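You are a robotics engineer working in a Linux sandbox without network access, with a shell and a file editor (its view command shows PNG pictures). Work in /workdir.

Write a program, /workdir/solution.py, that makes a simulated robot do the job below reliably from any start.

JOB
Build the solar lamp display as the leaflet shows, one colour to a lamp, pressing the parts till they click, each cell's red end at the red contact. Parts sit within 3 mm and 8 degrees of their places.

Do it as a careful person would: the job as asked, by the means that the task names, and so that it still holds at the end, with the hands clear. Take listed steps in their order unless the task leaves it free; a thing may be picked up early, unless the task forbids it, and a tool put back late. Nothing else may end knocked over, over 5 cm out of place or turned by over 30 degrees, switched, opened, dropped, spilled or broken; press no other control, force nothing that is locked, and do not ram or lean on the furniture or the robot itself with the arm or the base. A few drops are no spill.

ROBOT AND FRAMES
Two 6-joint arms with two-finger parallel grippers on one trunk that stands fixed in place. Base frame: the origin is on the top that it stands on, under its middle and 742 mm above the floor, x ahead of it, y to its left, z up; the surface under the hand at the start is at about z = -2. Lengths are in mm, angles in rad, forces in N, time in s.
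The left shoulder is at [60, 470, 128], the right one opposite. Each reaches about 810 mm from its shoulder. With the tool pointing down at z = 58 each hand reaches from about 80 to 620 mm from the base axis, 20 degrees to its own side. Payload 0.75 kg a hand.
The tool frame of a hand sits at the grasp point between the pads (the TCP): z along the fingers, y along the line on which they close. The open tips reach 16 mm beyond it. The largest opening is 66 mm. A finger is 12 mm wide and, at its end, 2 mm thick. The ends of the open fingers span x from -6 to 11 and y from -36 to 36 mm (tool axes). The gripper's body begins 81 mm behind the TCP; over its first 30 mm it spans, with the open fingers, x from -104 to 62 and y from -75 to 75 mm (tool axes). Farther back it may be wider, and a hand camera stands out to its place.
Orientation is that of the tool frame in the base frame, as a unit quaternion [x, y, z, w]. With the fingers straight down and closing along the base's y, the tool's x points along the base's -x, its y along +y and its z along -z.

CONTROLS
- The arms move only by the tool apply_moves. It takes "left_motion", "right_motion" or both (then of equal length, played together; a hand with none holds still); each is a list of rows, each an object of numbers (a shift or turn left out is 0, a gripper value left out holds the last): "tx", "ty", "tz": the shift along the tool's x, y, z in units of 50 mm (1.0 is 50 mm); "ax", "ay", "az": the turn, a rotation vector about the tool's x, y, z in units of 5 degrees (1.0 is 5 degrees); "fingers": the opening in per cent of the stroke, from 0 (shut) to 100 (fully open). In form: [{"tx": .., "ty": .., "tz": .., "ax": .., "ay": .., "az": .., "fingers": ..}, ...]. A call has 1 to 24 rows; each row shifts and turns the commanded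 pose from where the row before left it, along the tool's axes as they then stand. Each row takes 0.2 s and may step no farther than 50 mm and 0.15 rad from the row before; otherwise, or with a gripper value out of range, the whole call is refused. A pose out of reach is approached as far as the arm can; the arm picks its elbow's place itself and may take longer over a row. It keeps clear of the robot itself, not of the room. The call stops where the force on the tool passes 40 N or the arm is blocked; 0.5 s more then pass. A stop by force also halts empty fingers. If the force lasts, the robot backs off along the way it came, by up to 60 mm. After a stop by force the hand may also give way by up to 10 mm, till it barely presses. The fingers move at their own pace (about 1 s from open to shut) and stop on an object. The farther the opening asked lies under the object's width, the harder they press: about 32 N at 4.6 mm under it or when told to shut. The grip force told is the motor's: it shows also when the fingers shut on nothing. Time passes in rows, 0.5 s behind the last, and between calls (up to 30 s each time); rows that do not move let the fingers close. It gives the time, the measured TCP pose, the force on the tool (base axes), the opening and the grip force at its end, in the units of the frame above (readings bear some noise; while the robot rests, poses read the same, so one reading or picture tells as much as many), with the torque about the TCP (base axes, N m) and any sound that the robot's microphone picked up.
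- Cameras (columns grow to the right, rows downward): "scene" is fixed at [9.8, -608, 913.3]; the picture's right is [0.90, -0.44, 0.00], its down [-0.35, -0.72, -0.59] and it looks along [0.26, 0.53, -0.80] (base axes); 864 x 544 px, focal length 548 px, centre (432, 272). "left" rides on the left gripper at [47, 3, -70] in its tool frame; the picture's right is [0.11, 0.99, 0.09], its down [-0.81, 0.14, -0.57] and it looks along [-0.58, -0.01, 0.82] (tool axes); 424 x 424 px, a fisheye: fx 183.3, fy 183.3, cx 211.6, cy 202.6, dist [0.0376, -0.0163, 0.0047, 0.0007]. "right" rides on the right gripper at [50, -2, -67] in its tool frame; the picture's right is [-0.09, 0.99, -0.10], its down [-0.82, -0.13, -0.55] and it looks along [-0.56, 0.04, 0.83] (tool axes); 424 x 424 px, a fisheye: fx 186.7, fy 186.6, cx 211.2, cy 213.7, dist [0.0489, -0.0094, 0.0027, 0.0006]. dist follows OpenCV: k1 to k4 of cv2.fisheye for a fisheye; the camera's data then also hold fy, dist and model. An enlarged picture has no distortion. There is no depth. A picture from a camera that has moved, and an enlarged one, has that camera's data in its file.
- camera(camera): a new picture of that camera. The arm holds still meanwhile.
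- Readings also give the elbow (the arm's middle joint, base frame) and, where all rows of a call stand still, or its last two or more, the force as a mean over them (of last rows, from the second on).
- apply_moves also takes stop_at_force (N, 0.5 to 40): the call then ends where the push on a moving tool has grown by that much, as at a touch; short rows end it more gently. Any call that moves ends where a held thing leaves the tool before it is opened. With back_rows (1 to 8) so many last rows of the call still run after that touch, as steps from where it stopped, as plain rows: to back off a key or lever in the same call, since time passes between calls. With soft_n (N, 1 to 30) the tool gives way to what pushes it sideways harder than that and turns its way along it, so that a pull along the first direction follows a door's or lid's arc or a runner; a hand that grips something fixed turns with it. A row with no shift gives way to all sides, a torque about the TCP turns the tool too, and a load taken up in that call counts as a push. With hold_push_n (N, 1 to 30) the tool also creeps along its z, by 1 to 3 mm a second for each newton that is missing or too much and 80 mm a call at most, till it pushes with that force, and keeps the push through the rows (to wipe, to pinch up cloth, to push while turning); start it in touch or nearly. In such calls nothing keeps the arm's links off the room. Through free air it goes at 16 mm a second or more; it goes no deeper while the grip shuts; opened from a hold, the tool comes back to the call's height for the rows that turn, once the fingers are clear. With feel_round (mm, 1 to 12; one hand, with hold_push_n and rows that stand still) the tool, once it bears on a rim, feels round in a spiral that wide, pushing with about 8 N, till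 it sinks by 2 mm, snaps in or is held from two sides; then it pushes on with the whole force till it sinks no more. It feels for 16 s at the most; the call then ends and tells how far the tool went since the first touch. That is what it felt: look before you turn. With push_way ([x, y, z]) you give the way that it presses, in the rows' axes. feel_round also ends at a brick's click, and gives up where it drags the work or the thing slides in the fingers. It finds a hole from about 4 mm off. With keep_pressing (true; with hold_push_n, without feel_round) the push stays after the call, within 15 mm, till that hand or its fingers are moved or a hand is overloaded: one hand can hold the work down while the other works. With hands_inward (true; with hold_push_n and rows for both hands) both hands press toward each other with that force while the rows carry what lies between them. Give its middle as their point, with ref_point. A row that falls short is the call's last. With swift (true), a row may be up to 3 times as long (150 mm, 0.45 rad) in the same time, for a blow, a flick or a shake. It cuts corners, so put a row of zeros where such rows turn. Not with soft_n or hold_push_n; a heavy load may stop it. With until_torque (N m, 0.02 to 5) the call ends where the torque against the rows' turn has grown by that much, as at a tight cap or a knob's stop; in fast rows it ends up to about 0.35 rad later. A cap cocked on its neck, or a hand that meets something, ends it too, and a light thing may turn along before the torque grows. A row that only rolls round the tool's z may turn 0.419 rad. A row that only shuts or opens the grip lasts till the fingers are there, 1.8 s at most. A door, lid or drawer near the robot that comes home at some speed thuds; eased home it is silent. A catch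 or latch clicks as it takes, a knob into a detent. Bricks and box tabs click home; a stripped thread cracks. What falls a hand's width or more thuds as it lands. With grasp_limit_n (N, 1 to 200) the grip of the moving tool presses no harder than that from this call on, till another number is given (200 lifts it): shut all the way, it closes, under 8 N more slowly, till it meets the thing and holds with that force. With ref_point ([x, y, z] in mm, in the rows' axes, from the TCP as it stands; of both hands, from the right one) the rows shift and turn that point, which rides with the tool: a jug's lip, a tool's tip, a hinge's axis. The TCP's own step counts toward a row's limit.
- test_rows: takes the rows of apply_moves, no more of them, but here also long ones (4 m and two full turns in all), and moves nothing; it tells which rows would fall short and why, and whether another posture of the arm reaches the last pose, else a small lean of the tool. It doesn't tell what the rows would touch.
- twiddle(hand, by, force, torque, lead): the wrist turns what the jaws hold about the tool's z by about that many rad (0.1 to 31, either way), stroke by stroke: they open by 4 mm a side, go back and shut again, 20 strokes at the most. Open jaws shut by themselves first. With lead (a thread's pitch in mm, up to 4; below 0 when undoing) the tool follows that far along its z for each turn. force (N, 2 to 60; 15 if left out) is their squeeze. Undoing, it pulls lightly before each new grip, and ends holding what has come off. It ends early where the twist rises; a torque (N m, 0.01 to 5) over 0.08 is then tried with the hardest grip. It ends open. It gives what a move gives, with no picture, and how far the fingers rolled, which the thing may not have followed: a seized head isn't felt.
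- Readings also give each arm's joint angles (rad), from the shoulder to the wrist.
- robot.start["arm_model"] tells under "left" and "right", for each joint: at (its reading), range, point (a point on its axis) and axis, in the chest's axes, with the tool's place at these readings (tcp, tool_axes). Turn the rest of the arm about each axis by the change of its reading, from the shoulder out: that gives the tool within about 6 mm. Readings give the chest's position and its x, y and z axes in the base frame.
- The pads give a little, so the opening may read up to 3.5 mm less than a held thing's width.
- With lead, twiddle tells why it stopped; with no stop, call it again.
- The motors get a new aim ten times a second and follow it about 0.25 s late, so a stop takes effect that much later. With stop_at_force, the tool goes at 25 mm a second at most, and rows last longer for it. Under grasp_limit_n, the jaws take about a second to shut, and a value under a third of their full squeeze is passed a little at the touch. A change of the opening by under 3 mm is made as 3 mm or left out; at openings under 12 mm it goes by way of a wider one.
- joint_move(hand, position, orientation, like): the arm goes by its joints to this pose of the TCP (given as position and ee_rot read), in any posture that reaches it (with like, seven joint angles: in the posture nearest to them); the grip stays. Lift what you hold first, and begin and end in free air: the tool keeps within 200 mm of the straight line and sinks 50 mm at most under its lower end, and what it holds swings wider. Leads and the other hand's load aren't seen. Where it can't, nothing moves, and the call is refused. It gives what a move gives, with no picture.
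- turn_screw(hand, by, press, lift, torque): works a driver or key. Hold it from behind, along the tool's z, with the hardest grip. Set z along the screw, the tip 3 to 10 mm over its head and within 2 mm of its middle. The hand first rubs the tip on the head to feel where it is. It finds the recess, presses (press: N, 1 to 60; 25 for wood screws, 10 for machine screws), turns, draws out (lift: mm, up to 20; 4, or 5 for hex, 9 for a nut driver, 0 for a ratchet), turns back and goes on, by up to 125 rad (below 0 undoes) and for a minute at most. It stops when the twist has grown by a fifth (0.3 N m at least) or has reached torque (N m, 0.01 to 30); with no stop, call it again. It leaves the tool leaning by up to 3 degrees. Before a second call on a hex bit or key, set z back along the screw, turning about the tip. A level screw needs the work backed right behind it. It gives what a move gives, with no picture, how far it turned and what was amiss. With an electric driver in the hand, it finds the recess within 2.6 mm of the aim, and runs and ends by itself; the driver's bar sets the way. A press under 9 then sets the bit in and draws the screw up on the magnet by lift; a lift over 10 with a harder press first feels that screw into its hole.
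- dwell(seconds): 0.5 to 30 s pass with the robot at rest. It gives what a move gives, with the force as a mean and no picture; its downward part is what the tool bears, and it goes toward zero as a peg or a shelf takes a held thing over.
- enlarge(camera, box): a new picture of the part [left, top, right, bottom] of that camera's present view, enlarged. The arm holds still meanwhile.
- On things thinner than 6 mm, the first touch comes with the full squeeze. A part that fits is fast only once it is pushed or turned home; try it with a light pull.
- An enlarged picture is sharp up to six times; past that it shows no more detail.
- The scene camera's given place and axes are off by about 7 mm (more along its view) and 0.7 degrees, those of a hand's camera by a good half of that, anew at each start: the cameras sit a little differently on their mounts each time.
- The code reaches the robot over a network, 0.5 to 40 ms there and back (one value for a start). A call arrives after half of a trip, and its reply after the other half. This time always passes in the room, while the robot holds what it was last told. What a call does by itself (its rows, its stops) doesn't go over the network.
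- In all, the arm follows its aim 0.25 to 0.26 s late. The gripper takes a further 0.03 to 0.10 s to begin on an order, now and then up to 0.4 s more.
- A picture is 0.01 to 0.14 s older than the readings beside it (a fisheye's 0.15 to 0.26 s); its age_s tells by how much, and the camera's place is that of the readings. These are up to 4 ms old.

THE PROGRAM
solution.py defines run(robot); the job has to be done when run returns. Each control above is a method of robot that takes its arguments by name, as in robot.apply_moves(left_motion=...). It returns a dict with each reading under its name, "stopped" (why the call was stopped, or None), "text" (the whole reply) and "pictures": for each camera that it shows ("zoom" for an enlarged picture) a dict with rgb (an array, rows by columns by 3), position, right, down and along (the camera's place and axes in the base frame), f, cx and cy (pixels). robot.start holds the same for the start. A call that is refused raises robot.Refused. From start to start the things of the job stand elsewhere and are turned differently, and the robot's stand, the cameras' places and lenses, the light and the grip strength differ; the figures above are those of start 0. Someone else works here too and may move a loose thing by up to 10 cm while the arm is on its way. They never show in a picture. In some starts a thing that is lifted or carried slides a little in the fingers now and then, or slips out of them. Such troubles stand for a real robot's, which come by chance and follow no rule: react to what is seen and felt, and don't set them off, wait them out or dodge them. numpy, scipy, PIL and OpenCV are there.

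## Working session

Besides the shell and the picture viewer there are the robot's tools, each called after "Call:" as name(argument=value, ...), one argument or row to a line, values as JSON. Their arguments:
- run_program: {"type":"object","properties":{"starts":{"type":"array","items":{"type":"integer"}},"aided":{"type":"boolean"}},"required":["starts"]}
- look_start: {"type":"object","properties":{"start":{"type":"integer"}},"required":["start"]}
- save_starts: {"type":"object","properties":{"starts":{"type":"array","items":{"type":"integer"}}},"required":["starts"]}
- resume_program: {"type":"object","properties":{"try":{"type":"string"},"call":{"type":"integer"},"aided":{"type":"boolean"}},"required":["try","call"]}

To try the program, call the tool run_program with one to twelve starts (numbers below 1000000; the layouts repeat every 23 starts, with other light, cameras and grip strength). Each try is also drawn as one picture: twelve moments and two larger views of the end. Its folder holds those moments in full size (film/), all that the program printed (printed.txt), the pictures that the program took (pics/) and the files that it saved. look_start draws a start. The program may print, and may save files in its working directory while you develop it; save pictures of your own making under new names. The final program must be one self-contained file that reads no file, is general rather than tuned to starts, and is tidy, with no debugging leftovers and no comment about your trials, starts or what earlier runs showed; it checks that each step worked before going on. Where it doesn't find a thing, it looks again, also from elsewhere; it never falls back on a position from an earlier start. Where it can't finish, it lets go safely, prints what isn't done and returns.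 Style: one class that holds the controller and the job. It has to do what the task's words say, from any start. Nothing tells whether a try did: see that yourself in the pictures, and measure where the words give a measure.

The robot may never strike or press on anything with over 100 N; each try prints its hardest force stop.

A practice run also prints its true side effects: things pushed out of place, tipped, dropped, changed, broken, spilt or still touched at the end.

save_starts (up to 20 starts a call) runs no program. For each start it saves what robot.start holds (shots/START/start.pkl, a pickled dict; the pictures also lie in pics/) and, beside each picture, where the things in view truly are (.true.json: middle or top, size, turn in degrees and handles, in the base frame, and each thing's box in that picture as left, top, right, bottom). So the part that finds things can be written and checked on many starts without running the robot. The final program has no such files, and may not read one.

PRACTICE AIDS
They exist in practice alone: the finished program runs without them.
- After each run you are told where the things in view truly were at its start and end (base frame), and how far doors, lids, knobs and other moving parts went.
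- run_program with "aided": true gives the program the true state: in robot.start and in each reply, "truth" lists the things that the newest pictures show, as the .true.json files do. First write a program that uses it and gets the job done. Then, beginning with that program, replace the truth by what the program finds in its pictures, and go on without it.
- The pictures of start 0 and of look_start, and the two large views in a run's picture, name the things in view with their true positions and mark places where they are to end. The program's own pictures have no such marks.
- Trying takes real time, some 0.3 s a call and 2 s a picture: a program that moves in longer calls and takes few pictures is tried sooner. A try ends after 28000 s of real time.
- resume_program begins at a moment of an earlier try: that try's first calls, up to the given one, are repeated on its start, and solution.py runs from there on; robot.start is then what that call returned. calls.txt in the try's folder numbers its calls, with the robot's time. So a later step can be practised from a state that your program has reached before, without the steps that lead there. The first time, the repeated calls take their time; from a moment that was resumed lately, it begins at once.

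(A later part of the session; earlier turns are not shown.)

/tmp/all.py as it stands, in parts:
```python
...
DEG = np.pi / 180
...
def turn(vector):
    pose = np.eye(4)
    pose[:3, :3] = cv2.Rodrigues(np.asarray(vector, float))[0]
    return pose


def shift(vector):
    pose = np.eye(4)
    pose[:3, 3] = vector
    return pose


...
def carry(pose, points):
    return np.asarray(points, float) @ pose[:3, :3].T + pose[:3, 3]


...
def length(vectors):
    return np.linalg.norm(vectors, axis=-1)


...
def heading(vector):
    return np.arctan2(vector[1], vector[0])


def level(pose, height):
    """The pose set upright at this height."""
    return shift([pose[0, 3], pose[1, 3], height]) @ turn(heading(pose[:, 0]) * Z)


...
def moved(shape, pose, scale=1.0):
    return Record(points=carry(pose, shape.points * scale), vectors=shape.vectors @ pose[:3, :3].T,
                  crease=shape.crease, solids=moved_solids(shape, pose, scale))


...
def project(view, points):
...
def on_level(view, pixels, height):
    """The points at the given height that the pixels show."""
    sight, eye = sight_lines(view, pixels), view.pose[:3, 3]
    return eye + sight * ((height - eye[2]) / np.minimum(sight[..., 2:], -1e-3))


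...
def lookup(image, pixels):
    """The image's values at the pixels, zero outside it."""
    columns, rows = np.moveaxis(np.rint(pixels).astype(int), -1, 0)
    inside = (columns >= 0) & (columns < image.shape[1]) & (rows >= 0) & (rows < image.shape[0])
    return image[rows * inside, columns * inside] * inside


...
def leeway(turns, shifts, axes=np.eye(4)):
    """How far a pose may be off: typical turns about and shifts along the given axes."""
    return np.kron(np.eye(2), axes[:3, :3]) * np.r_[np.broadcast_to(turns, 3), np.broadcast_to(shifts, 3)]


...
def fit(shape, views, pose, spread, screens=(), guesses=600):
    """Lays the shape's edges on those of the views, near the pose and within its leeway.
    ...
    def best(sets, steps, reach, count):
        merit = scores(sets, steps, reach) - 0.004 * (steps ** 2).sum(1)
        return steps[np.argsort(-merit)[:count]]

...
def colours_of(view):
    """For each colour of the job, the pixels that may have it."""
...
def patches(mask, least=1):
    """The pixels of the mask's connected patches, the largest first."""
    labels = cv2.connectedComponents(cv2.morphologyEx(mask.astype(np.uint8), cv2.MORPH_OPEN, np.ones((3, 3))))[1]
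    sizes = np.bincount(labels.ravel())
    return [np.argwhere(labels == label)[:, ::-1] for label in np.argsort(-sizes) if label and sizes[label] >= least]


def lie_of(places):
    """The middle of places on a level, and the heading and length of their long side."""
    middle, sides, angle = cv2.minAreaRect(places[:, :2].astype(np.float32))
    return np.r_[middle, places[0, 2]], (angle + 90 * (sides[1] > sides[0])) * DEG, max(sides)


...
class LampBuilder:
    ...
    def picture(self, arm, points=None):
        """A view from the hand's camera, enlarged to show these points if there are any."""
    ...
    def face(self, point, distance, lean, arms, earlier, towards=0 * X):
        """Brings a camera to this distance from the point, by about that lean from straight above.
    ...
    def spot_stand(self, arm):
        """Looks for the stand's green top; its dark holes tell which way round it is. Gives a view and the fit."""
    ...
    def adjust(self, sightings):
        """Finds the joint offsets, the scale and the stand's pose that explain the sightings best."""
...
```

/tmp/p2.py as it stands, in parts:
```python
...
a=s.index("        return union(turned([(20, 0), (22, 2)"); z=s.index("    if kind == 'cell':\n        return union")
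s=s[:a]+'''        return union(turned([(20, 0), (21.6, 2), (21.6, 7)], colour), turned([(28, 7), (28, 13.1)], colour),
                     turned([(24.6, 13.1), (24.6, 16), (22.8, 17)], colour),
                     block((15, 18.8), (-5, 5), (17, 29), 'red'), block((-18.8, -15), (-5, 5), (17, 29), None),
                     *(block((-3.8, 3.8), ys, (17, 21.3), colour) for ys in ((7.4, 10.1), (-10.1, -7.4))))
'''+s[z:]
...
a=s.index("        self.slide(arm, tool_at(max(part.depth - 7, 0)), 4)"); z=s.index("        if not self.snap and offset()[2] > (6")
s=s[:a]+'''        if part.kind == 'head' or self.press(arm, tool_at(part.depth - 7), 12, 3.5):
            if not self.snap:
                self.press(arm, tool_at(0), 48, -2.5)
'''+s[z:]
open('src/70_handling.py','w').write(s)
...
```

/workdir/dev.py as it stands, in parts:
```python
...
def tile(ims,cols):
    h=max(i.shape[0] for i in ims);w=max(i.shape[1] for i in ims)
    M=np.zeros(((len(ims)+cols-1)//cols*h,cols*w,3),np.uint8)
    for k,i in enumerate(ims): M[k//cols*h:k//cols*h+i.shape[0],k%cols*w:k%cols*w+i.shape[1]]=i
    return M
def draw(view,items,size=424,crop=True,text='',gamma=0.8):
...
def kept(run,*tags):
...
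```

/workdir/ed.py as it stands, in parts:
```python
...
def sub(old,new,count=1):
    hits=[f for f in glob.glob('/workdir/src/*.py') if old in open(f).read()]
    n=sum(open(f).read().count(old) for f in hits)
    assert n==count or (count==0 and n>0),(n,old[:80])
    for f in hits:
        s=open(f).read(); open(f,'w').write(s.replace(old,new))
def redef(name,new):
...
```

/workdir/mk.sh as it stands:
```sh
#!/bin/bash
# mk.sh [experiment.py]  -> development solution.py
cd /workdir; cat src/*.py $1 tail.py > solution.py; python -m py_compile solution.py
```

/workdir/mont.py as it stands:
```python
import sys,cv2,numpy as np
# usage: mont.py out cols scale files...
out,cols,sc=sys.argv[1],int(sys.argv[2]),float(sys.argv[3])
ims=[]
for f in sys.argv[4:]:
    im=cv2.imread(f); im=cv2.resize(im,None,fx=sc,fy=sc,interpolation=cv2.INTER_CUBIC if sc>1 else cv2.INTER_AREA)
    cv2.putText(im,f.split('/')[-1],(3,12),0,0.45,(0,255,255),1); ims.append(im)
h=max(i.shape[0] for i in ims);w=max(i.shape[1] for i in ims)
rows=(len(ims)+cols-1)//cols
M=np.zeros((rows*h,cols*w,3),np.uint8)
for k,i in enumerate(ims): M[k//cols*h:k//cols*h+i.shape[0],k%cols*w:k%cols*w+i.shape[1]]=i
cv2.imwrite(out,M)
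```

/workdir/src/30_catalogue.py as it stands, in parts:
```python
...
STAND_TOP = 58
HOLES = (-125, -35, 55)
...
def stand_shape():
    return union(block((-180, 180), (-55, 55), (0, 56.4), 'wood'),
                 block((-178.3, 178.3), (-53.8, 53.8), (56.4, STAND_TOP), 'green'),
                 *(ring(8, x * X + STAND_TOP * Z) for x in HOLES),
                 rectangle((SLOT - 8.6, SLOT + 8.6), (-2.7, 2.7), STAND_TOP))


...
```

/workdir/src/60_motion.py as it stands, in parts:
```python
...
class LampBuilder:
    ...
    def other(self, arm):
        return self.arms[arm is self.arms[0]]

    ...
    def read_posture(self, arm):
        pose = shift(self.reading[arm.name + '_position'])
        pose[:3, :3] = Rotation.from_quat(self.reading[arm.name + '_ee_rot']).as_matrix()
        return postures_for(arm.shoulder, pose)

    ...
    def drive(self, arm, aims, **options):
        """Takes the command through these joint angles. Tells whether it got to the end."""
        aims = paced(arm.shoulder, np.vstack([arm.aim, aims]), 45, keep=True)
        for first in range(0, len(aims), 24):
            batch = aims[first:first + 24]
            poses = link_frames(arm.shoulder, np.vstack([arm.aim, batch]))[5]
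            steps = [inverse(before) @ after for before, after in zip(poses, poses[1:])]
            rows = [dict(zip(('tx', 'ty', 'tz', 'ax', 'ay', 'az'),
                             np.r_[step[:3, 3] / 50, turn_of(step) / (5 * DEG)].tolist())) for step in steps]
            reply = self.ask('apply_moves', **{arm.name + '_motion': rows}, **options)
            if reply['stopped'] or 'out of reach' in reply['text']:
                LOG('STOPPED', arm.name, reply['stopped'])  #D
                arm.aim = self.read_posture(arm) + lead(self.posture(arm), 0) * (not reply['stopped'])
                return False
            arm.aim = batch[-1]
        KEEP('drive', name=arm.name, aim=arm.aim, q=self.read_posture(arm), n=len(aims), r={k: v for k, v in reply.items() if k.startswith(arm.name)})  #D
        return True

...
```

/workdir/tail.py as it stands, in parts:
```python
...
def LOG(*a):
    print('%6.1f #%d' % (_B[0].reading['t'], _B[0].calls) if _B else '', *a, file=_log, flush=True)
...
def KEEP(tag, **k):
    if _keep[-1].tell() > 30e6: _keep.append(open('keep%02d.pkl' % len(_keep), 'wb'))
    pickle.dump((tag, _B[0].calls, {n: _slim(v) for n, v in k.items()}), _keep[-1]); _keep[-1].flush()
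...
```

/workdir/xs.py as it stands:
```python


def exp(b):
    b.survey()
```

```bash
cd /workdir && sed -n 108,130p src/60_motion.py && python - <<'E'
import re
p='src/60_motion.py'; s=open(p).read()
s=s.replace("""                LOG('STOPPED', arm.name, reply['stopped'])  #D
""","""                LOG('STOPPED', arm.name, reply['stopped'])  #D
                KEEP('stopped', name=arm.name, aim=arm.aim, aims=aims, first=first, q=self.read_posture(arm), offsets=arm.offsets, other=self.read_posture(self.other(arm)), text=reply['text'])  #D
""")
open(p,'w').write(s)
E
./mk.sh xs.py
```

```text
        return postures, costs

    # ------------------------------------------------------------ moving

    def drive(self, arm, aims, **options):
        """Takes the command through these joint angles. Tells whether it got to the end."""
        aims = paced(arm.shoulder, np.vstack([arm.aim, aims]), 45, keep=True)
        for first in range(0, len(aims), 24):
            batch = aims[first:first + 24]
            poses = link_frames(arm.shoulder, np.vstack([arm.aim, batch]))[5]
            steps = [inverse(before) @ after for before, after in zip(poses, poses[1:])]
            rows = [dict(zip(('tx', 'ty', 'tz', 'ax', 'ay', 'az'),
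                             np.r_[step[:3, 3] / 50, turn_of(step) / (5 * DEG)].tolist())) for step in steps]
            reply = self.ask('apply_moves', **{arm.name + '_motion': rows}, **options)
            if reply['stopped'] or 'out of reach' in reply['text']:
                LOG('STOPPED', arm.name, reply['stopped'])  #D
                arm.aim = self.read_posture(arm) + lead(self.posture(arm), 0) * (not reply['stopped'])
                return False
            arm.aim = batch[-1]
        KEEP('drive', name=arm.name, aim=arm.aim, q=self.read_posture(arm), n=len(aims), r={k: v for k, v in reply.items() if k.startswith(arm.name)})  #D
        return True

    def glide(self, arm, postures, bend=0, **options):
```

Call:
run_program(
  starts=[109,100],
)

```text
start 109: the program crashed; ended at 256 s after 129 calls; force stops 0; side effects: none; picture: runs/055_start109/film.png
truly, at the start (base frame, mm): lamp display stand middle [230.0, 123.0, 26.0], turned 151.0 degrees; price sign middle [325.0, 333.0, 50.0], turned 0.0 degrees; black lamp spike middle [460.0, 223.0, 7.0], turned 111.0 degrees; black lamp tube middle [353.0, 363.0, 55.0], turned -89.0 degrees; black lamp lens middle [149.0, -323.0, 26.0], turned 155.0 degrees; black lamp head middle [239.0, -318.0, 12.0], turned 114.0 degrees; rechargeable cell middle [382.0, 558.0, 4.0], turned 128.0 degrees; black lamp lid middle [409.0, -31.0, 9.0], turned 90.0 degrees; white lamp spike middle [261.0, 387.0, 15.0], turned -32.0 degrees; white lamp tube middle [244.0, 336.0, 16.0], turned 65.0 degrees; white lamp lens middle [172.0, -34.0, 26.0], turned -8.0 degrees; white lamp head middle [378.0, -136.0, 12.0], turned -35.0 degrees; rechargeable cell middle [242.0, 448.0, 12.0], turned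 88.0 degrees; white lamp lid middle [429.0, -440.0, 9.0], turned -131.0 degrees; orange lamp spike middle [241.0, 527.0, 15.0], turned 39.0 degrees; orange lamp tube middle [428.0, 313.0, 8.0], turned -81.0 degrees
truly, at the end (base frame, mm): lamp display stand middle [230.0, 123.0, 26.0], turned 151.0 degrees; price sign middle [325.0, 333.0, 50.0], turned 0.0 degrees; black lamp spike middle [460.0, 223.0, 7.0], turned 111.0 degrees; black lamp tube middle [353.0, 363.0, 55.0], turned -89.0 degrees; black lamp lens middle [149.0, -323.0, 26.0], turned 155.0 degrees; black lamp head middle [239.0, -318.0, 12.0], turned 114.0 degrees; rechargeable cell middle [382.0, 558.0, 4.0], turned 128.0 degrees; black lamp lid middle [409.0, -31.0, 9.0], turned 90.0 degrees; white lamp spike middle [261.0, 387.0, 15.0], turned -32.0 degrees; white lamp tube middle [244.0, 336.0, 16.0], turned 65.0 degrees; white lamp lens middle [172.0, -34.0, 26.0], turned -8.0 degrees; white lamp head middle [378.0, -136.0, 12.0], turned -35.0 degrees; rechargeable cell middle [242.0, 448.0, 12.0], turned 88.0 degrees; white lamp lid middle [429.0, -440.0, 9.0], turned -131.0 degrees; orange lamp spike middle [241.0, 527.0, 15.0], turned 39.0 degrees; orange lamp tube middle [428.0, 313.0, 8.0], turned -81.0 degrees
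Trying again: the left arm was stopped on its way.
Trying again: the left arm was stopped on its way.
Traceback (most recent call last):
  File "solution.py", line 2135, in run
    try: exp(b) if 'exp' in globals() else b.work()
         ~~~^^^
  File "solution.py", line 2069, in exp
    b.survey()
    ~~~~~~~~^^
  File "solution.py", line 2048, in survey
    self.persist(step)
    ~~~~~~~~~~~~^^^^^^
  File "solution.py", line 2043, in persist
    return step()
  File "solution.py", line 1266, in calibrate
    view, found = self.spot_stand(arm)
                  ~~~~~~~~~~~~~~~^^^^^
  File "solution.py", line 1244, in spot_stand
    self.face(point, 400, 10 * DEG, [arm], earlier)
    ~~~~~~~~~^^^^^^^^^^^^^^^^^^^^^^^^^^^^^^^^^^^^^^
  File "solution.py", line 1217, in face
    self.travel(arm, posture)
    ~~~~~~~~~~~^^^^^^^^^^^^^^
  File "solution.py", line 1157, in travel
    raise RuntimeError('the %s arm was stopped on its way' % arm.name)
RuntimeError: the right arm was stopped on its way

start 100: the program ran to its end; ended at 270 s after 161 calls; force stops 0; side effects: none; picture: runs/055_start100/film.png
truly, at the start (base frame, mm): lamp display stand middle [268.0, 137.0, 21.0], turned -13.0 degrees; price sign middle [420.0, 333.0, 46.0], turned -5.0 degrees; black lamp spike middle [525.0, 531.0, 4.0], turned 3.0 degrees; black lamp tube middle [466.0, 362.0, 51.0], turned -157.0 degrees; black lamp lens middle [415.0, -218.0, 21.0], turned -34.0 degrees; black lamp head middle [508.0, -134.0, 5.0], turned -122.0 degrees; rechargeable cell middle [262.0, 533.0, -3.0], turned -89.0 degrees; black lamp lid middle [264.0, -475.0, 2.0], turned 110.0 degrees; white lamp spike middle [302.0, 470.0, 4.0], turned -134.0 degrees; white lamp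 tube middle [635.0, 414.0, 2.0], turned 51.0 degrees; white lamp lens middle [86.0, -87.0, 21.0], turned -160.0 degrees; white lamp head middle [487.0, 37.0, 5.0], turned -30.0 degrees; rechargeable cell middle [188.0, 273.0, -3.0], turned 42.0 degrees; white lamp lid middle [564.0, -194.0, 2.0], turned 142.0 degrees; orange lamp spike middle [480.0, 597.0, 0.0], turned 67.0 degrees; orange lamp tube middle [251.0, 286.0, 2.0], turned -77.0 degrees
truly, at the end (base frame, mm): lamp display stand middle [268.0, 137.0, 21.0], turned -13.0 degrees; price sign middle [420.0, 333.0, 46.0], turned -5.0 degrees; black lamp spike middle [525.0, 531.0, 4.0], turned 3.0 degrees; black lamp tube middle [466.0, 362.0, 51.0], turned -157.0 degrees; black lamp lens middle [415.0, -218.0, 21.0], turned -34.0 degrees; black lamp head middle [508.0, -134.0, 5.0], turned -122.0 degrees; rechargeable cell middle [262.0, 533.0, -3.0], turned -89.0 degrees; black lamp lid middle [264.0, -475.0, 2.0], turned 110.0 degrees; white lamp spike middle [302.0, 470.0, 4.0], turned -134.0 degrees; white lamp tube middle [635.0, 414.0, 2.0], turned 51.0 degrees; white lamp lens middle [86.0, -87.0, 21.0], turned -160.0 degrees; white lamp head middle [487.0, 37.0, 5.0], turned -30.0 degrees; rechargeable cell middle [188.0, 273.0, -3.0], turned 42.0 degrees; white lamp lid middle [564.0, -194.0, 2.0], turned 142.0 degrees; orange lamp spike middle [480.0, 597.0, 0.0], turned 67.0 degrees; orange lamp tube middle [251.0, 286.0, 2.0], turned -77.0 degrees
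```

```bash
cd /workdir && cp bak/final_054.py solution.py; cut -c1-420 runs/055_start109/log.txt | head -50; echo; grep -v rivals runs/055_start100/log.txt | cut -c1-300 | head -30
```

```text
   7.3 #2   UNLOCK right [ 98.4  82.7  25.5   0.2 208.6  97.2] [ 98.3  48.5  89.5   0.  207.9  96.9] [ 98.4  44.7  89.    0.1 208.6  97.2]
  13.3 #5 mount right 0.92 [-1.5 -0.9  0.7] [0.2 0.1 0.1]
  15.8 #10 stand 0.66 [207.3 135.9  -2.9] 153.2 [-0.2  0.6]
  74.1 #36 adjust 8 [240.6 117.2   1. ] 150.6 350.7 13 [ 0. -0.  0.  0.  0.  0.] [-0.1  0.2 -0.  -3.2  0.3  0.9]
  90.6 #42 mount left 0.86 [ 0.4  6.6 -2. ] [-0.2  0.2 -0.2]
  93.1 #47 stand 0.53 [291.6  94.6   6.9] -28.8 [0.7 0.1]
 120.5 #61    says: left hand out of reach, approached as far as the arm can: row 9 (row 9: joint 6 at its end (1 is at the shoulder); short by 4.0 mm and 0.087 rad)
 120.5 #61 STOPPED left None
 120.5 #61 TROUBLE the left arm was stopped on its way
 137.2 #66 mount right 0.93 [-0.  0. -0.] [0. 0. 0.]
 139.8 #71 stand 0.71 [-81.4 120.3  -5.9] -177.8 [ 0.6 -0.2]
 205.1 #100 mount left 0.86 [ 0. -0. -0.] [-0.1  0.1 -0.2]
 207.8 #105 stand 0.51 [289.8  96.2  -5.9] -28.7 [0.6 0. ]
 211.3 #106    says: left hand out of reach, approached as far as the arm can: row 11 (row 11: joint 6 at its end (1 is at the shoulder); short by 5.0 mm and 0.035 rad)
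 211.3 #106 STOPPED left None
 211.3 #106 TROUBLE the left arm was stopped on its way
 227.2 #112 mount right 0.91 [-0.  0.  0.] [ 0. -0. -0.]
 229.7 #117 stand 0.6 [  -5.8 -146.1  -13.1] 36.3 [0.8 0.8]
 235.1 #120 stand 0.45 [-166.5  -66.3   -0.2] -138.5 [0.8 0.4]
 239.6 #123 stand 0.4 [-153.1   56.3   11.4] -136.9 [0.8 0.8]
 252.9 #128 stand 0.27 [-175.4  242.5   -9. ] 35.0 [0.8 0.8]
 255.7 #129    says: right hand out of reach, approached as far as the arm can: row 7 (row 7: joint 6 at its end (1 is at the shoulder); short by 5.0 mm and 0.035 rad)
 255.7 #129 STOPPED right None
 255.7 #129 Traceback (most recent call last):
  File "solution.py", line 2135, in run
    try: exp(b) if 'exp' in globals() else b.work()
         ~~~^^^
  File "solution.py", line 2069, in exp
    b.survey()
    ~~~~~~~~^^
  File "solution.py", line 2048, in survey
    self.persist(step)
    ~~~~~~~~~~~~^^^^^^
  File "solution.py", line 2043, in persist
    return step()
  File "solution.py", line 1266, in calibrate
    view, found = self.spot_stand(arm)
                  ~~~~~~~~~~~~~~~^^^^^
  File "solution.py", line 1244, in spot_stand
    self.face(point, 400, 10 * DEG, [arm], earlier)
    ~~~~~~~~~^^^^^^^^^^^^^^^^^^^^^^^^^^^^^^^^^^^^^^
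  File "solution.py", line 1217, in face
    self.travel(arm, posture)
    ~~~~~~~~~~~^^^^^^^^^^^^^^
  File "solution.py", line 1157, in travel
    raise RuntimeError('the %s arm was stopped on its way' % arm.name)
RuntimeError: the right arm was stopped on its way

 255.7 #129 real 166 cpu 17

   8.9 #4 mount right 0.93 [-4.  -0.   7.7] [ 0.4 -0.1  0.2]
  11.5 #9 stand 0.69 [277.2 110.6  -6.8] -8.5 [ 0.7 -0.3]
  70.2 #36 adjust 8 [263.8 142.   -5.2] -12.3 375.5 12 [-0. -0. -0. -0. -0.  0.] [-0.  -0.8  0.6  2.4 -1.3  4.3]
  86.0 #42 mount left 0.84 [-1.6  5.  -0.7] [-0.2  0.  -0.2]
  88.8 #47 stand 0.67 [256.7 121.7 -10.6] -14.0 [ 0.  -0.1]
 100.2 #51 stand 0.69 [249.  126.9 -11. ] -14.1 [ 0.6 -0.2]
 136.6 #72 adjust 16 [269.1 141.3 -10.5] -12.8 376.2 24 [-0.2  0.1 -0.   2.9  0.8  0. ] [-0.5 -0.2  0.4  2.3 -1.5  4.4]
 141.0 #75 leaflet0 0.62 [623.6 146.2 -21.4] [ 0.  -0.1 -7.2]
 141.0 #76 leaflet 0.71 [624.9 146.5 -19.8] [-0.1  0.  -7.9]
 141.0 #77 plan [ 54.5 186.  153.5] [ 56.  187.5  87. ] [ 59.5 184.5  63.5]
 146.7 #81 rack [0.5 0.1 0.1 0.2 0.1 0.1 0.3 0.1 0.1 0.1 0.1 0.3] [401.1 409.2   4.5] [403.9 415.7 -10.1] [-0.1 -0.1 -5.6]
 269.5 #161 STATE surveyed
 269.5 #161 real 223 cpu 62
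```

```bash
cd /workdir; cat src/64_survey.py | sed -n 1,80p; cat dev.py; python mont.py v/a.png 2 1.5 runs/054_start109/pics/012_right.png runs/054_start109/pics/056_left.png; cat runs/054_start109/pics/056_left.json
```

```text
    # ------------------------------------------------------------ getting to know the table

    def spot_stand(self, arm):
        """Looks for the stand's green top; its dark holes tell which way round it is. Gives a view and the fit."""
        point, earlier = np.array([320.0, 0, STAND_TOP]), []
        shape = moved(stand_shape(), np.eye(4), self.scale)
        holes = self.scale * (np.outer(HOLES, X) + STAND_TOP * Z)
        for _ in range(5):
            self.face(point, 400, 10 * DEG, [arm], earlier)
            view = self.picture(arm)
            for pixels in patches(colours_of(view)['green'] & view.usable, 500)[:1]:
                point, angle, _ = lie_of(on_level(view, pixels, self.table + holes[0, 2]))
                fits = [fit(shape, [view], level(shift(point), self.table) @ turn(way * Z),
                            leeway(2 * DEG, (12, 12, 25)), guesses=4000) for way in (angle, angle + np.pi)]
                light = [np.median(lookup(shades_of(view)[2], project(view, carry(f.pose, holes)))) for f in fits]
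                found = fits[np.argmin(light)]
                LOG('stand', round(found.score, 2), found.pose[:3, 3], round(heading(found.pose[:, 0]) / DEG, 1), np.array(light))  #D
                if found.score > 0.5 and np.ptp(light) > 0.25:
                    return view, found
        raise RuntimeError('the stand was not found')

    def calibrate(self):
        """Each hand looks at the stand from many sides. That tells the arms' errors and the sizes."""
        sightings = []
        for arm in self.arms[::-1]:
            earlier = []
            while len(earlier) < 4:
                self.face(np.array([320.0, 0, STAND_TOP]), 400, 10 * DEG, [arm], earlier)
                if self.mount_camera(arm):
                    break
            view, found = self.spot_stand(arm)
            for along, distance, lean in ((0, 0, 0), (0, 280, 35), (-70, 200, 10), (60, 220, 40), (-40, 220, 40),
                                          (70, 200, 15), (0, 300, 25), (0, 200, 45)):
                if distance:
                    self.face(carry(self.stand.pose, (along, 0, STAND_TOP)), distance, lean * DEG, [arm], earlier)
                    view = self.picture(arm)
                    found = fit(self.stand.shape, [view], self.stand.pose, leeway(1.5 * DEG, 8), guesses=3000)
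                KEEP('cal', name=arm.name, view=view, q=self.read_posture(arm), mount=arm.mount, f=found, s=self.scale, lag=arm.aim - self.read_posture(arm))  #D
                if found.score > 0.5:
                    sightings.append(Record(arm=arm, posture=self.read_posture(arm), camera=view.pose,
                                            found=found, scale=self.scale))
                    self.adjust(sightings)

    def adjust(self, sightings):
        """Finds the joint offsets, the scale and the stand's pose that explain the sightings best."""
        owners = [int(sighting.arm is self.arms[1]) for sighting in sightings]
        postures = np.array([sighting.posture for sighting in sightings])
        guess = level(sightings[-1].found.pose, self.table)
        weights = []
        for sighting, wrist in zip(sightings, link_frames(0 * Z, postures)[4][:, :3, 3]):
            shake = leeway(0.15 * DEG, 0.4)
            shake[3:, :3] = np.cross(shake[:3, :3], sighting.found.pivot - sighting.arm.shoulder - wrist).T
            doubt = np.linalg.inv(sighting.found.information) + shake @ shake.T
            weights.append(np.linalg.inv(np.linalg.cholesky(doubt)))

        def decoded(values):
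            stand = guess @ shift(values[12:15] * (50, 50, 10)) @ turn(0.1 * values[15] * Z)
            return values[:12].reshape(2, 6) * (1.5, 1.5, 1.5, 2, 2, 3) * DEG, stand, 1 + 0.06 * values[16]

        def misses(values):
            offsets, stand, scale = decoded(values)
            result = [values]
            for sighting, weight, tool in zip(sightings, weights, link_frames(0 * Z, postures + offsets[owners])[5]):
                expected = inverse(shift(sighting.arm.shoulder) @ tool @ sighting.arm.mount) @ stand
                expected[:3, 3] *= sighting.scale / scale
                error, pivot = sighting.camera @ expected @ inverse(sighting.found.pose), sighting.found.pivot
                result.append(weight @ np.r_[turn_of(error), carry(error, pivot) - pivot])
            return np.concatenate(result)

        result = least_squares(misses, np.zeros(17), method='lm')
        (self.arms[0].offsets, self.arms[1].offsets), pose, self.scale = decoded(result.x)
        self.stand = Record(shape=moved(stand_shape(), np.eye(4), self.scale), pose=pose)
        self.table = pose[2, 3]
        if len(sightings) % 8 == 0: LOG('adjust', len(sightings), pose[:3, 3], round(heading(pose[:, 0]) / DEG, 1), round(360 * self.scale, 1), round(result.cost), self.arms[0].offsets / DEG, self.arms[1].offsets / DEG)  #D

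    def read_leaflet(self):
        """Looks over the table for the leaflet and reads from its plan which colour goes into which hole."""
        shape, earlier = leaflet_shape(), []
        points = [np.array([590.0, y, 60]) for y in (-50, 200, -300, 0, 350, -150, 100)]
        while points and len(earlier) < 10:
import glob,pickle,json,time,sys,os
_src=''.join(open(_f).read() for _f in sorted(glob.glob('/workdir/src/*.py')))
open('/tmp/all.py','w').write(_src)
def LOG(*a): print(*a)
def KEEP(*a,**k): pass
exec(compile(_src,'/tmp/all.py','exec'))
np.set_printoptions(precision=2,suppress=True,linewidth=170)
def loadv(p):
    d=json.load(open(p+'.json')); d['rgb']=cv2.imread(p+'.png')[...,::-1].copy(); return view_of(d)
def tile(ims,cols):
    h=max(i.shape[0] for i in ims);w=max(i.shape[1] for i in ims)
    M=np.zeros(((len(ims)+cols-1)//cols*h,cols*w,3),np.uint8)
    for k,i in enumerate(ims): M[k//cols*h:k//cols*h+i.shape[0],k%cols*w:k%cols*w+i.shape[1]]=i
    return M
def draw(view,items,size=424,crop=True,text='',gamma=0.8):
    P=[project(view,edge_samples(s,p,view,(),900)[0]) for s,p in items]
    H,W=view.rgb.shape[:2]; A=np.vstack(P) if P else np.zeros((0,2))
    if crop and len(A): lo,hi=A.min(0),A.max(0); c=(lo+hi)/2; r=(hi-lo).max()*0.58+5; w=h=size; k=size/(2*r)
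    else: c=np.array([W,H])/2-.5; k=size/H; w,h=int(W*k),size
    M=np.array([[k,0,w/2-k*c[0]],[0,k,h/2-k*c[1]]])
    src=(255*(view.rgb[...,::-1]/255)**gamma); src[~view.usable,0]+=50
    im=cv2.warpAffine(src.clip(0,255).astype(np.uint8),M,(w,h),flags=cv2.INTER_CUBIC)
    for i,p in enumerate(P):
        for u in (p@M[:,:2].T+M[:,2]).round().astype(int):
            if 0<=u[0]<w and 0<=u[1]<h: im[u[1],u[0]]=[(0,255,255),(255,0,255),(0,255,0)][i%3]
    cv2.putText(im,text,(3,12),0,0.45,(0,0,255),1)
    return im
def rpose(r,h):
    M=shift(r[h+'_position']); M[:3,:3]=Rotation.from_quat(r[h+'_ee_rot']).as_matrix(); return M
def ortho(v,o,a,b,na,nb,step):
    A,B=np.meshgrid(np.arange(na)*step,np.arange(nb)*step); p=project(v,np.array(o)+A[...,None]*a+B[...,None]*b).astype(np.float32)
    im=cv2.remap((255*(v.rgb[...,::-1]/255)**.6).astype(np.uint8),p[...,0],p[...,1],cv2.INTER_LINEAR); k=int(100/step); im[::k,::3]=(0,255,255); im[::3,::k]=(0,255,255); return im
def kept(run,*tags):
    out=[]
    for name in sorted(glob.glob('/workdir/runs/%s/%s.pkl'%(run,'states' if tags==('state',) else 'keep*'))):
        with open(name,'rb') as f:
            while True:
                try: t,n,d=pickle.load(f)
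                except Exception: break
                if t in tags or not tags: out.append(Record(tag=t,call=n,**d))
    return out
{"position": [285.2, 56.5, 457.8], "right": [-0.9988, -0.0436, -0.0253], "down": [-0.0476, 0.981, 0.1881], "along": [0.0167, 0.189, -0.9818], "f": 182.6, "cx": 218.8, "cy": 206.6, "fy": 182.5, "dist": [0.0555, -0.0088, -0.001, 0.0007], "model": "fisheye", "age_s": 0.22}
```

View /workdir/v/a.png

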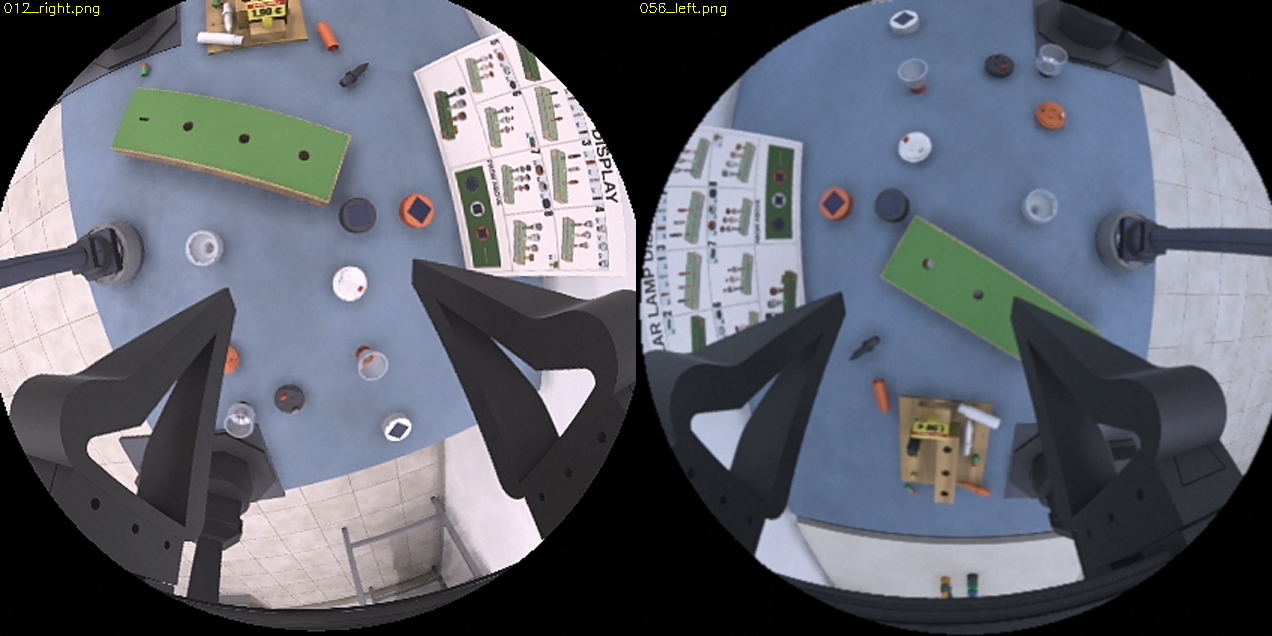

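```bash
cd /workdir && export OPENBLAS_NUM_THREADS=1 && cat ed.py; grep -h "adjust" runs/0[3-5]*/log.txt | sed -E 's/.*adjust ([0-9]+) \[[^]]*\] [^ ]+ [^ ]+ ([0-9]+).*/\1 \2/' | sort -n -k1 -k2 | awk '{a[$1]=a[$1]" "$2} END{for(k in a) print k":"a[k]}'; grep -n "def leaflet_in" src/*.py; nproc; ls -d runs/*/keep00.pkl runs/*/keep.pkl 2>/dev/null | wc -l
```

```text
import glob
def sub(old,new,count=1):
    hits=[f for f in glob.glob('/workdir/src/*.py') if old in open(f).read()]
    n=sum(open(f).read().count(old) for f in hits)
    assert n==count or (count==0 and n>0),(n,old[:80])
    for f in hits:
        s=open(f).read(); open(f,'w').write(s.replace(old,new))
def redef(name,new):
    "replace a whole def (function or method)"
    import re
    for f in glob.glob('/workdir/src/*.py'):
        s=open(f).read(); m=re.search(r'^( {0,4})def %s\('%name,s,re.M)
        if m and (len(m.group(1))==len(new)-len(new.lstrip(' ')) or not new):
            ind=len(m.group(1)); e=re.search(r'\n\n+(?= {0,%d}\S)|\n*\Z'%ind,s[m.end():])
            open(f,'w').write(s[:m.start()]+new.rstrip('\n')+s[m.end()+(e.start() if new else e.end()):]); return
    raise KeyError(name)
8: 6 6 7 7 8 8 8 9 9 9 9 9 9 9 10 10 10 10 10 11 11 11 11 11 11 11 11 12 12 12 12 12 12 12 12 12 12 12 12 13 13 13 13 13 13 13 13 13 13 13 14 14 14 14 14 14 14 14 15 15 16 16 16 17 17 17 17 17 19 20 21 25 25 27
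16: 13 14 16 16 17 17 17 19 20 20 20 22 22 22 23 23 23 23 23 23 24 24 24 24 24 24 24 24 25 25 25 25 25 25 25 26 26 26 26 26 26 27 27 27 27 27 27 28 29 29 29 29 30 30 30 32 32 32 32 33 34 34 35 35 36 38 39 40 40 44 44 48
src/47_parts.py:5:def leaflet_in(view, green, table):
2
24
```

```bash
cd /workdir && export OPENBLAS_NUM_THREADS=1 && python - <<'E'
from ed import *
sub('def leaflet_in(view, green, table):','''def stand_in(view, guess, scale):
    """Fits the stand near the guess, both ways round. A fit counts if all of its top is seen green but the holes."""
    shape, green = moved(stand_shape(), np.eye(4), scale), colours_of(view)['green'] & view.usable

    def greenness(found, xs, ys):
        points = scale * np.array(list(itertools.product(xs, ys, [STAND_TOP])))
        return lookup(green, project(view, carry(found.pose, points))).mean()

    fits = [fit(shape, [view], pose, leeway(2 * DEG, (12, 12, 25)), guesses=4000)
            for pose in (guess, guess @ turn(np.pi * Z))]
    return max((each for each in fits if each.score > 0.5 and greenness(each, HOLES, [0]) < 0.5
                and greenness(each, range(-160, 161, 40), (-35, 35)) > 0.9), key=lambda each: each.score, default=None)


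def leaflet_in(view, green, table):''')
redef('spot_stand','''    def spot_stand(self, arm):
        """Looks for the stand's green top till a view shows all of it. Gives that view and the fit."""
        point, earlier = carry(self.stand.pose if self.stand else shift(320 * X), STAND_TOP * Z), []
        for _ in range(6):
            self.face(point, 400, 10 * DEG, [arm], earlier)
            view = self.picture(arm)
            for pixels in patches(colours_of(view)['green'] & view.usable, 500)[:1]:
                point, angle, _ = lie_of(on_level(view, pixels, self.table + self.scale * STAND_TOP))
                found = stand_in(view, level(shift(point), self.table) @ turn(angle * Z), self.scale)
                LOG('stand', point, *((round(found.score, 2), found.pose[:3, 3], round(heading(found.pose[:, 0]) / DEG, 1)) if found else ()))  #D
                if found:
                    return view, found
        raise RuntimeError('the stand was not found')
''')
sub('''                    sightings.append(Record(arm=arm, posture=self.read_posture(arm), camera=view.pose,
                                            found=found, scale=self.scale))
                    self.adjust(sightings)
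''','''                    sighting = Record(arm=arm, posture=self.read_posture(arm), camera=view.pose,
                                      found=found, scale=self.scale)
                    if self.adjust(sightings + [sighting]):
                        sightings.append(sighting)
            if sum(sighting.arm is arm for sighting in sightings) < 5:
                raise RuntimeError('the %s hand did not see the stand well' % arm.name)
''')
sub('''        """Finds the joint offsets, the scale and the stand's pose that explain the sightings best."""
''','''        """Finds the joint offsets, the scale and the stand's pose that explain the sightings. Tells whether any do."""
''')
sub('''method='lm')
''','''method='lm')
        if result.cost > 30 + 5 * len(sightings):
            LOG('DISAGREE', len(sightings), round(result.cost))  #D
            return False
''')
sub('''self.arms[1].offsets / DEG)  #D
''','''self.arms[1].offsets / DEG)  #D
        return True
''')
E
cat > s1.py <<'E'
from dev import *
import re
runs=sorted({os.path.basename(os.path.dirname(p)) for p in glob.glob('runs/*/keep00.pkl')})
part=int(sys.argv[1]); tot=np.zeros((2,3),int)
for run in runs[part::2]:
    C=kept(run,'cal')
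    if not C: continue
    out=''
    for i,c in enumerate(C):
        v=c.view; first=i==0 or C[i-1].name!=c.name
        if '109' in run and i>8: break
        ref=C[7].f.pose if '109' in run else c.f.pose
        P=patches(colours_of(v)['green']&v.usable,500)
        if not P: out+='0'; continue
        point,angle,_=lie_of(on_level(v,P[0],-5+58))
        f=stand_in(v,level(shift(point),-5)@turn(angle*Z),1.0)
        k=0 if f is None else 1 if f.pose[:3,0]@ref[:3,0]>0.98 and length((f.pose-ref)[:2,3])<35 else 2
        tot[int(first),k]+=1; out+=(' ' if first else '')+'.+X'[k]
    print(run,out,'min score',round(min(c.f.score for c in C),2),flush=True)
print(tot)
E
(python s1.py 0 > /tmp/s0 2>&1 & python s1.py 1 > /tmp/s1 2>&1; wait); cat /tmp/s0 /tmp/s1
```

```text
050_start14  ++.+...+ +..+.+.. min score 0.64
050_start35  ++.+...+ +.+.+.+. min score 0.59
050_start38  ...+..+. +++..+++ min score 0.54
051_start14  ++.+...+ +X.+.+.. min score 0.66
051_start37  ++.+..X+ ++.+.++. min score 0.68
051_start40  ++.+..+. +++...++ min score 0.57
053_start41  +...+++. ++..+..+ min score 0.62
053_start43  ++..+.+. +.+..+.X min score 0.67
053_start45  +.+.+++. +.+.+.++ min score 0.53
053_start61  ++.++.++ +.++.+++ min score 0.6
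053_start69  ++...+++ ++....+. min score 0.63
055_start100  ++.+.+.. ++....++ min score 0.62
[[87 78  3]
 [ 1 23  0]]
050_start17  ++.+...+ .++.+.++ min score 0.66
050_start37  ++.+..X+ ++.+.++. min score 0.67
050_start40  ++....+. +++...++ min score 0.58
051_start34  +..+..++ +++.++.. min score 0.68
051_start38  ...+..+. +++..+++ min score 0.54
051_start56  +++.+.++ ++....++ min score 0.65
053_start42  +++++.++ +.+...+. min score 0.64
053_start44  +....... ++.++.+. min score 0.49
053_start58  ...+.+.+ +++.+.+. min score 0.59
053_start62  ++..++++ +++.++++ min score 0.63
053_start76  ++.+..+. +..+...+ min score 0.65
055_start109  X+.+..+. . min score 0.01
[[79 81  1]
 [ 4 19  1]]
```

```bash
cd /workdir && export OPENBLAS_NUM_THREADS=1 && cat > s2.py <<'E'
from dev import *
ims=[]
for run,i in (('051_start14',9),('051_start37',6),('053_start43',15),('055_start109',0),('050_start38',0),('053_start58',0),('050_start17',8),('053_start44',1)):
    c=kept(run,'cal')[i]; v=c.view
    P=patches(colours_of(v)['green']&v.usable,500)
    point,angle,_=lie_of(on_level(v,P[0],-5+58))
    f=stand_in(v,level(shift(point),-5)@turn(angle*Z),1.0)
    print(run,i,c.f.pose[:3,3],heading(c.f.pose[:,0])/DEG,c.s,f and (f.score,f.pose[:3,3],heading(f.pose[:,0])/DEG))
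    ims.append(draw(v,[(stand_shape(),(f or c.f).pose)],380,False,run))
cv2.imwrite('v/a.png',tile(ims,4))
E
python s2.py
```

```text
051_start14 9 [309.32 -46.98  -4.62] -5.872918236753977 1.0794895204836656 (np.float64(0.6440819149678941), array([326.79, -39.25,  14.09]), np.float64(173.7519976203724))
051_start37 6 [301.95 -42.86 -11.23] -6.791735912180004 1.0845293955139519 (np.float64(0.6379226970389277), array([313.52, -49.31,  10.24]), np.float64(173.38936406693077))
053_start43 15 [264.26 115.61  -6.51] -95.1310474531797 1.0597581101041025 (np.float64(0.654413119327723), array([263.06, 105.28,   2.64]), np.float64(85.3691801620947))
055_start109 0 [207.3  135.9   -2.85] 153.18522088853726 1.0 (np.float64(0.6646636070466421), array([207.3 , 135.9 ,  -2.85]), np.float64(153.18522088853726))
050_start38 0 [300.6  139.24  11.49] -83.71250414786878 1.0 None
053_start58 0 [234.97 -84.62  -6.22] -87.37009259820505 1.0 None
050_start17 8 [232.36 126.14   7.03] 151.5512236810809 0.9745000575000453 None
053_start44 1 [316.42   6.01  -7.58] -6.726678576862607 0.933901068265561 None
```

View /workdir/v/a.png

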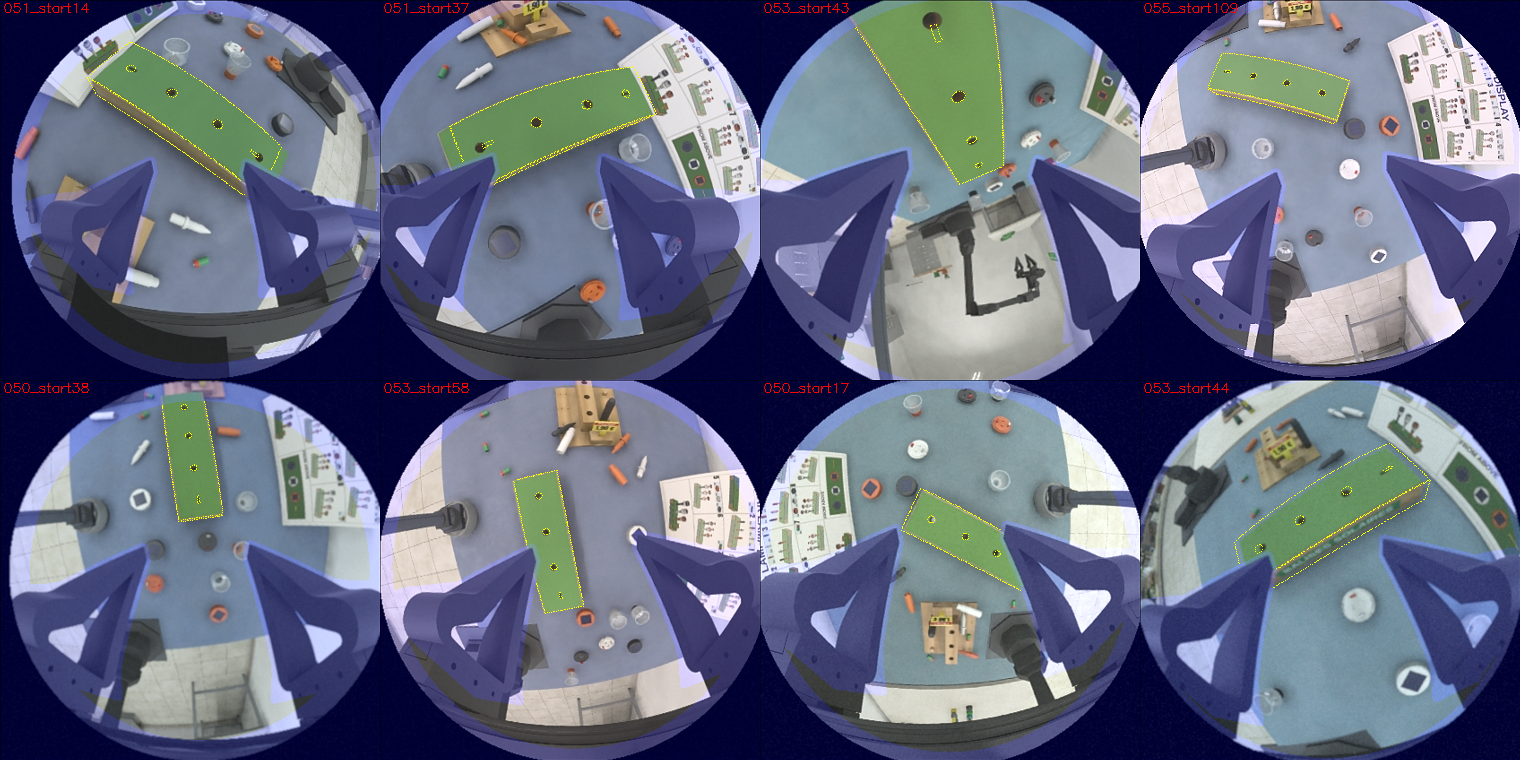

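```bash
cd /workdir && export OPENBLAS_NUM_THREADS=1 && python - <<'E'
from ed import *
sub("greenness(each, HOLES, [0]) < 0.5","greenness(each, HOLES, [0]) == 0")
sub("range(-160, 161, 40), (-35, 35)","range(-168, 169, 42), (-35, 35)")
E
(python s1.py 0 > /tmp/s0 2>&1 & python s1.py 1 > /tmp/s1 2>&1; wait); cat /tmp/s0 /tmp/s1; ls runs/054_start100/pics/*.png | tail -75 | xargs -n1 basename | tr '\n' ' '
```

```text
050_start14  +..+...+ +..+.+.. min score 0.64
050_start35  ++.....+ +.+.+.+. min score 0.59
050_start38  ......+. +++..++. min score 0.54
051_start14  +..+...+ +..+.+.. min score 0.66
051_start37  +..+.... ++.+.++. min score 0.68
051_start40  ++....+. .++...++ min score 0.57
053_start41  ....+++. ++.....+ min score 0.62
053_start43  ++..+.+. +.+..+.. min score 0.67
053_start45  +.+.+++. +...+.++ min score 0.53
053_start61  ++.++.++ +.+..+++ min score 0.6
053_start69  ++...+++ ++....+. min score 0.63
055_start100  ++.+.+.. ++....++ min score 0.62
[[101  67   0]
 [  3  21   0]]
050_start17  ++.+.... .++.+.+. min score 0.66
050_start37  +..+.... ++.+.++. min score 0.67
050_start40  ++....+. .++...++ min score 0.58
051_start34  +.....+. ++..++.. min score 0.68
051_start38  ......+. +++..++. min score 0.54
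051_start56  +++.+... ++....+. min score 0.65
053_start42  +++..... +.+...+. min score 0.64
053_start44  +....... ++.++.+. min score 0.49
053_start58  .......+ +.+.+.+. min score 0.59
053_start62  ++..++++ +++.++++ min score 0.63
053_start76  +..+..+. +..+...+ min score 0.65
055_start109  X+.+..+. . min score 0.01
[[100  61   0]
 [  5  18   1]]
682_zoom.png 688_zoom.png 697_zoom.png 698_right.png 699_zoom.png 704_zoom.png 705_right.png 706_zoom.png 718_zoom.png 724_zoom.png 729_zoom.png 735_zoom.png 736_left.png 737_zoom.png 742_zoom.png 743_left.png 744_zoom.png 764_zoom.png 769_zoom.png 773_zoom.png 779_zoom.png 780_left.png 781_zoom.png 786_zoom.png 787_left.png 788_zoom.png 807_zoom.png 811_zoom.png 815_zoom.png 822_zoom.png 823_left.png 824_zoom.png 828_zoom.png 829_left.png 830_zoom.png 849_zoom.png 853_zoom.png 860_zoom.png 866_zoom.png 867_left.png 868_zoom.png 884_zoom.png 890_zoom.png 895_zoom.png 902_zoom.png 903_right.png 904_zoom.png 907_right.png 911_right.png 917_zoom.png 918_right.png 919_zoom.png 922_right.png 926_right.png 931_zoom.png 932_right.png 933_zoom.png 939_zoom.png 940_right.png 941_zoom.png 944_right.png 948_right.png 951_right.png 957_zoom.png 958_right.png 959_zoom.png 964_zoom.png 965_right.png 966_zoom.png 979_zoom.png 984_zoom.png 988_zoom.png 995_zoom.png 996_right.png 997_zoom.png 
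```

```bash
cd /workdir && cd runs/054_start100/pics && python ../../../mont.py ../../../v/a.png 5 0.72 902_zoom.png 903_right.png 904_zoom.png 907_right.png 911_right.png 918_right.png 919_zoom.png 922_right.png 932_right.png 933_zoom.png 940_right.png 941_zoom.png 958_right.png 959_zoom.png 966_zoom.png
```

```text
(no output)
```

View /workdir/v/a.png

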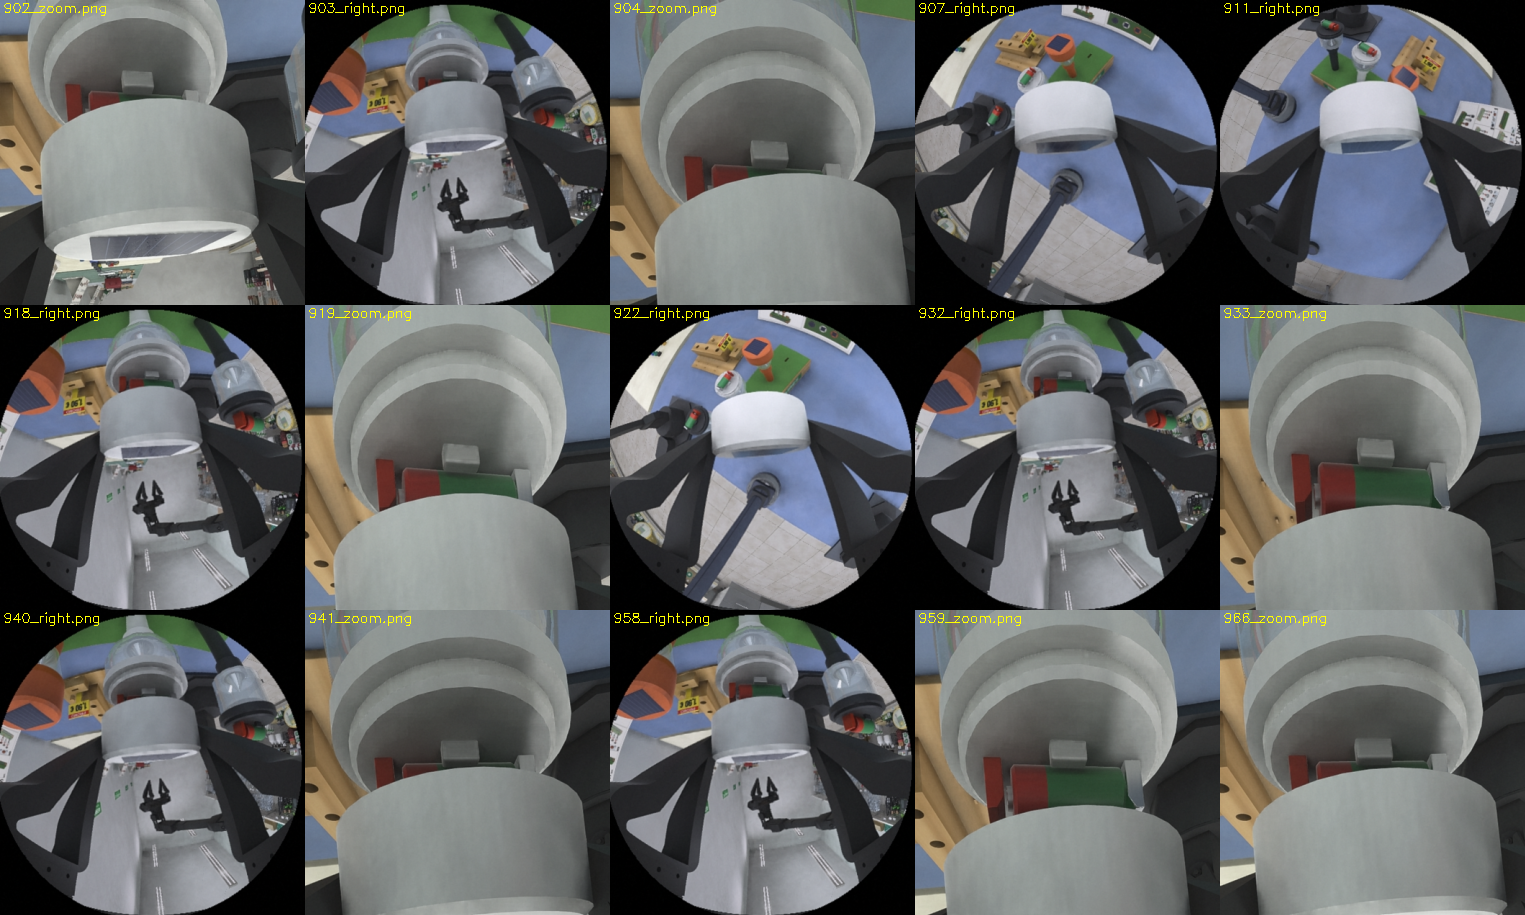

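```bash
cd /workdir && ./mk.sh
```

```text
(no output)
```

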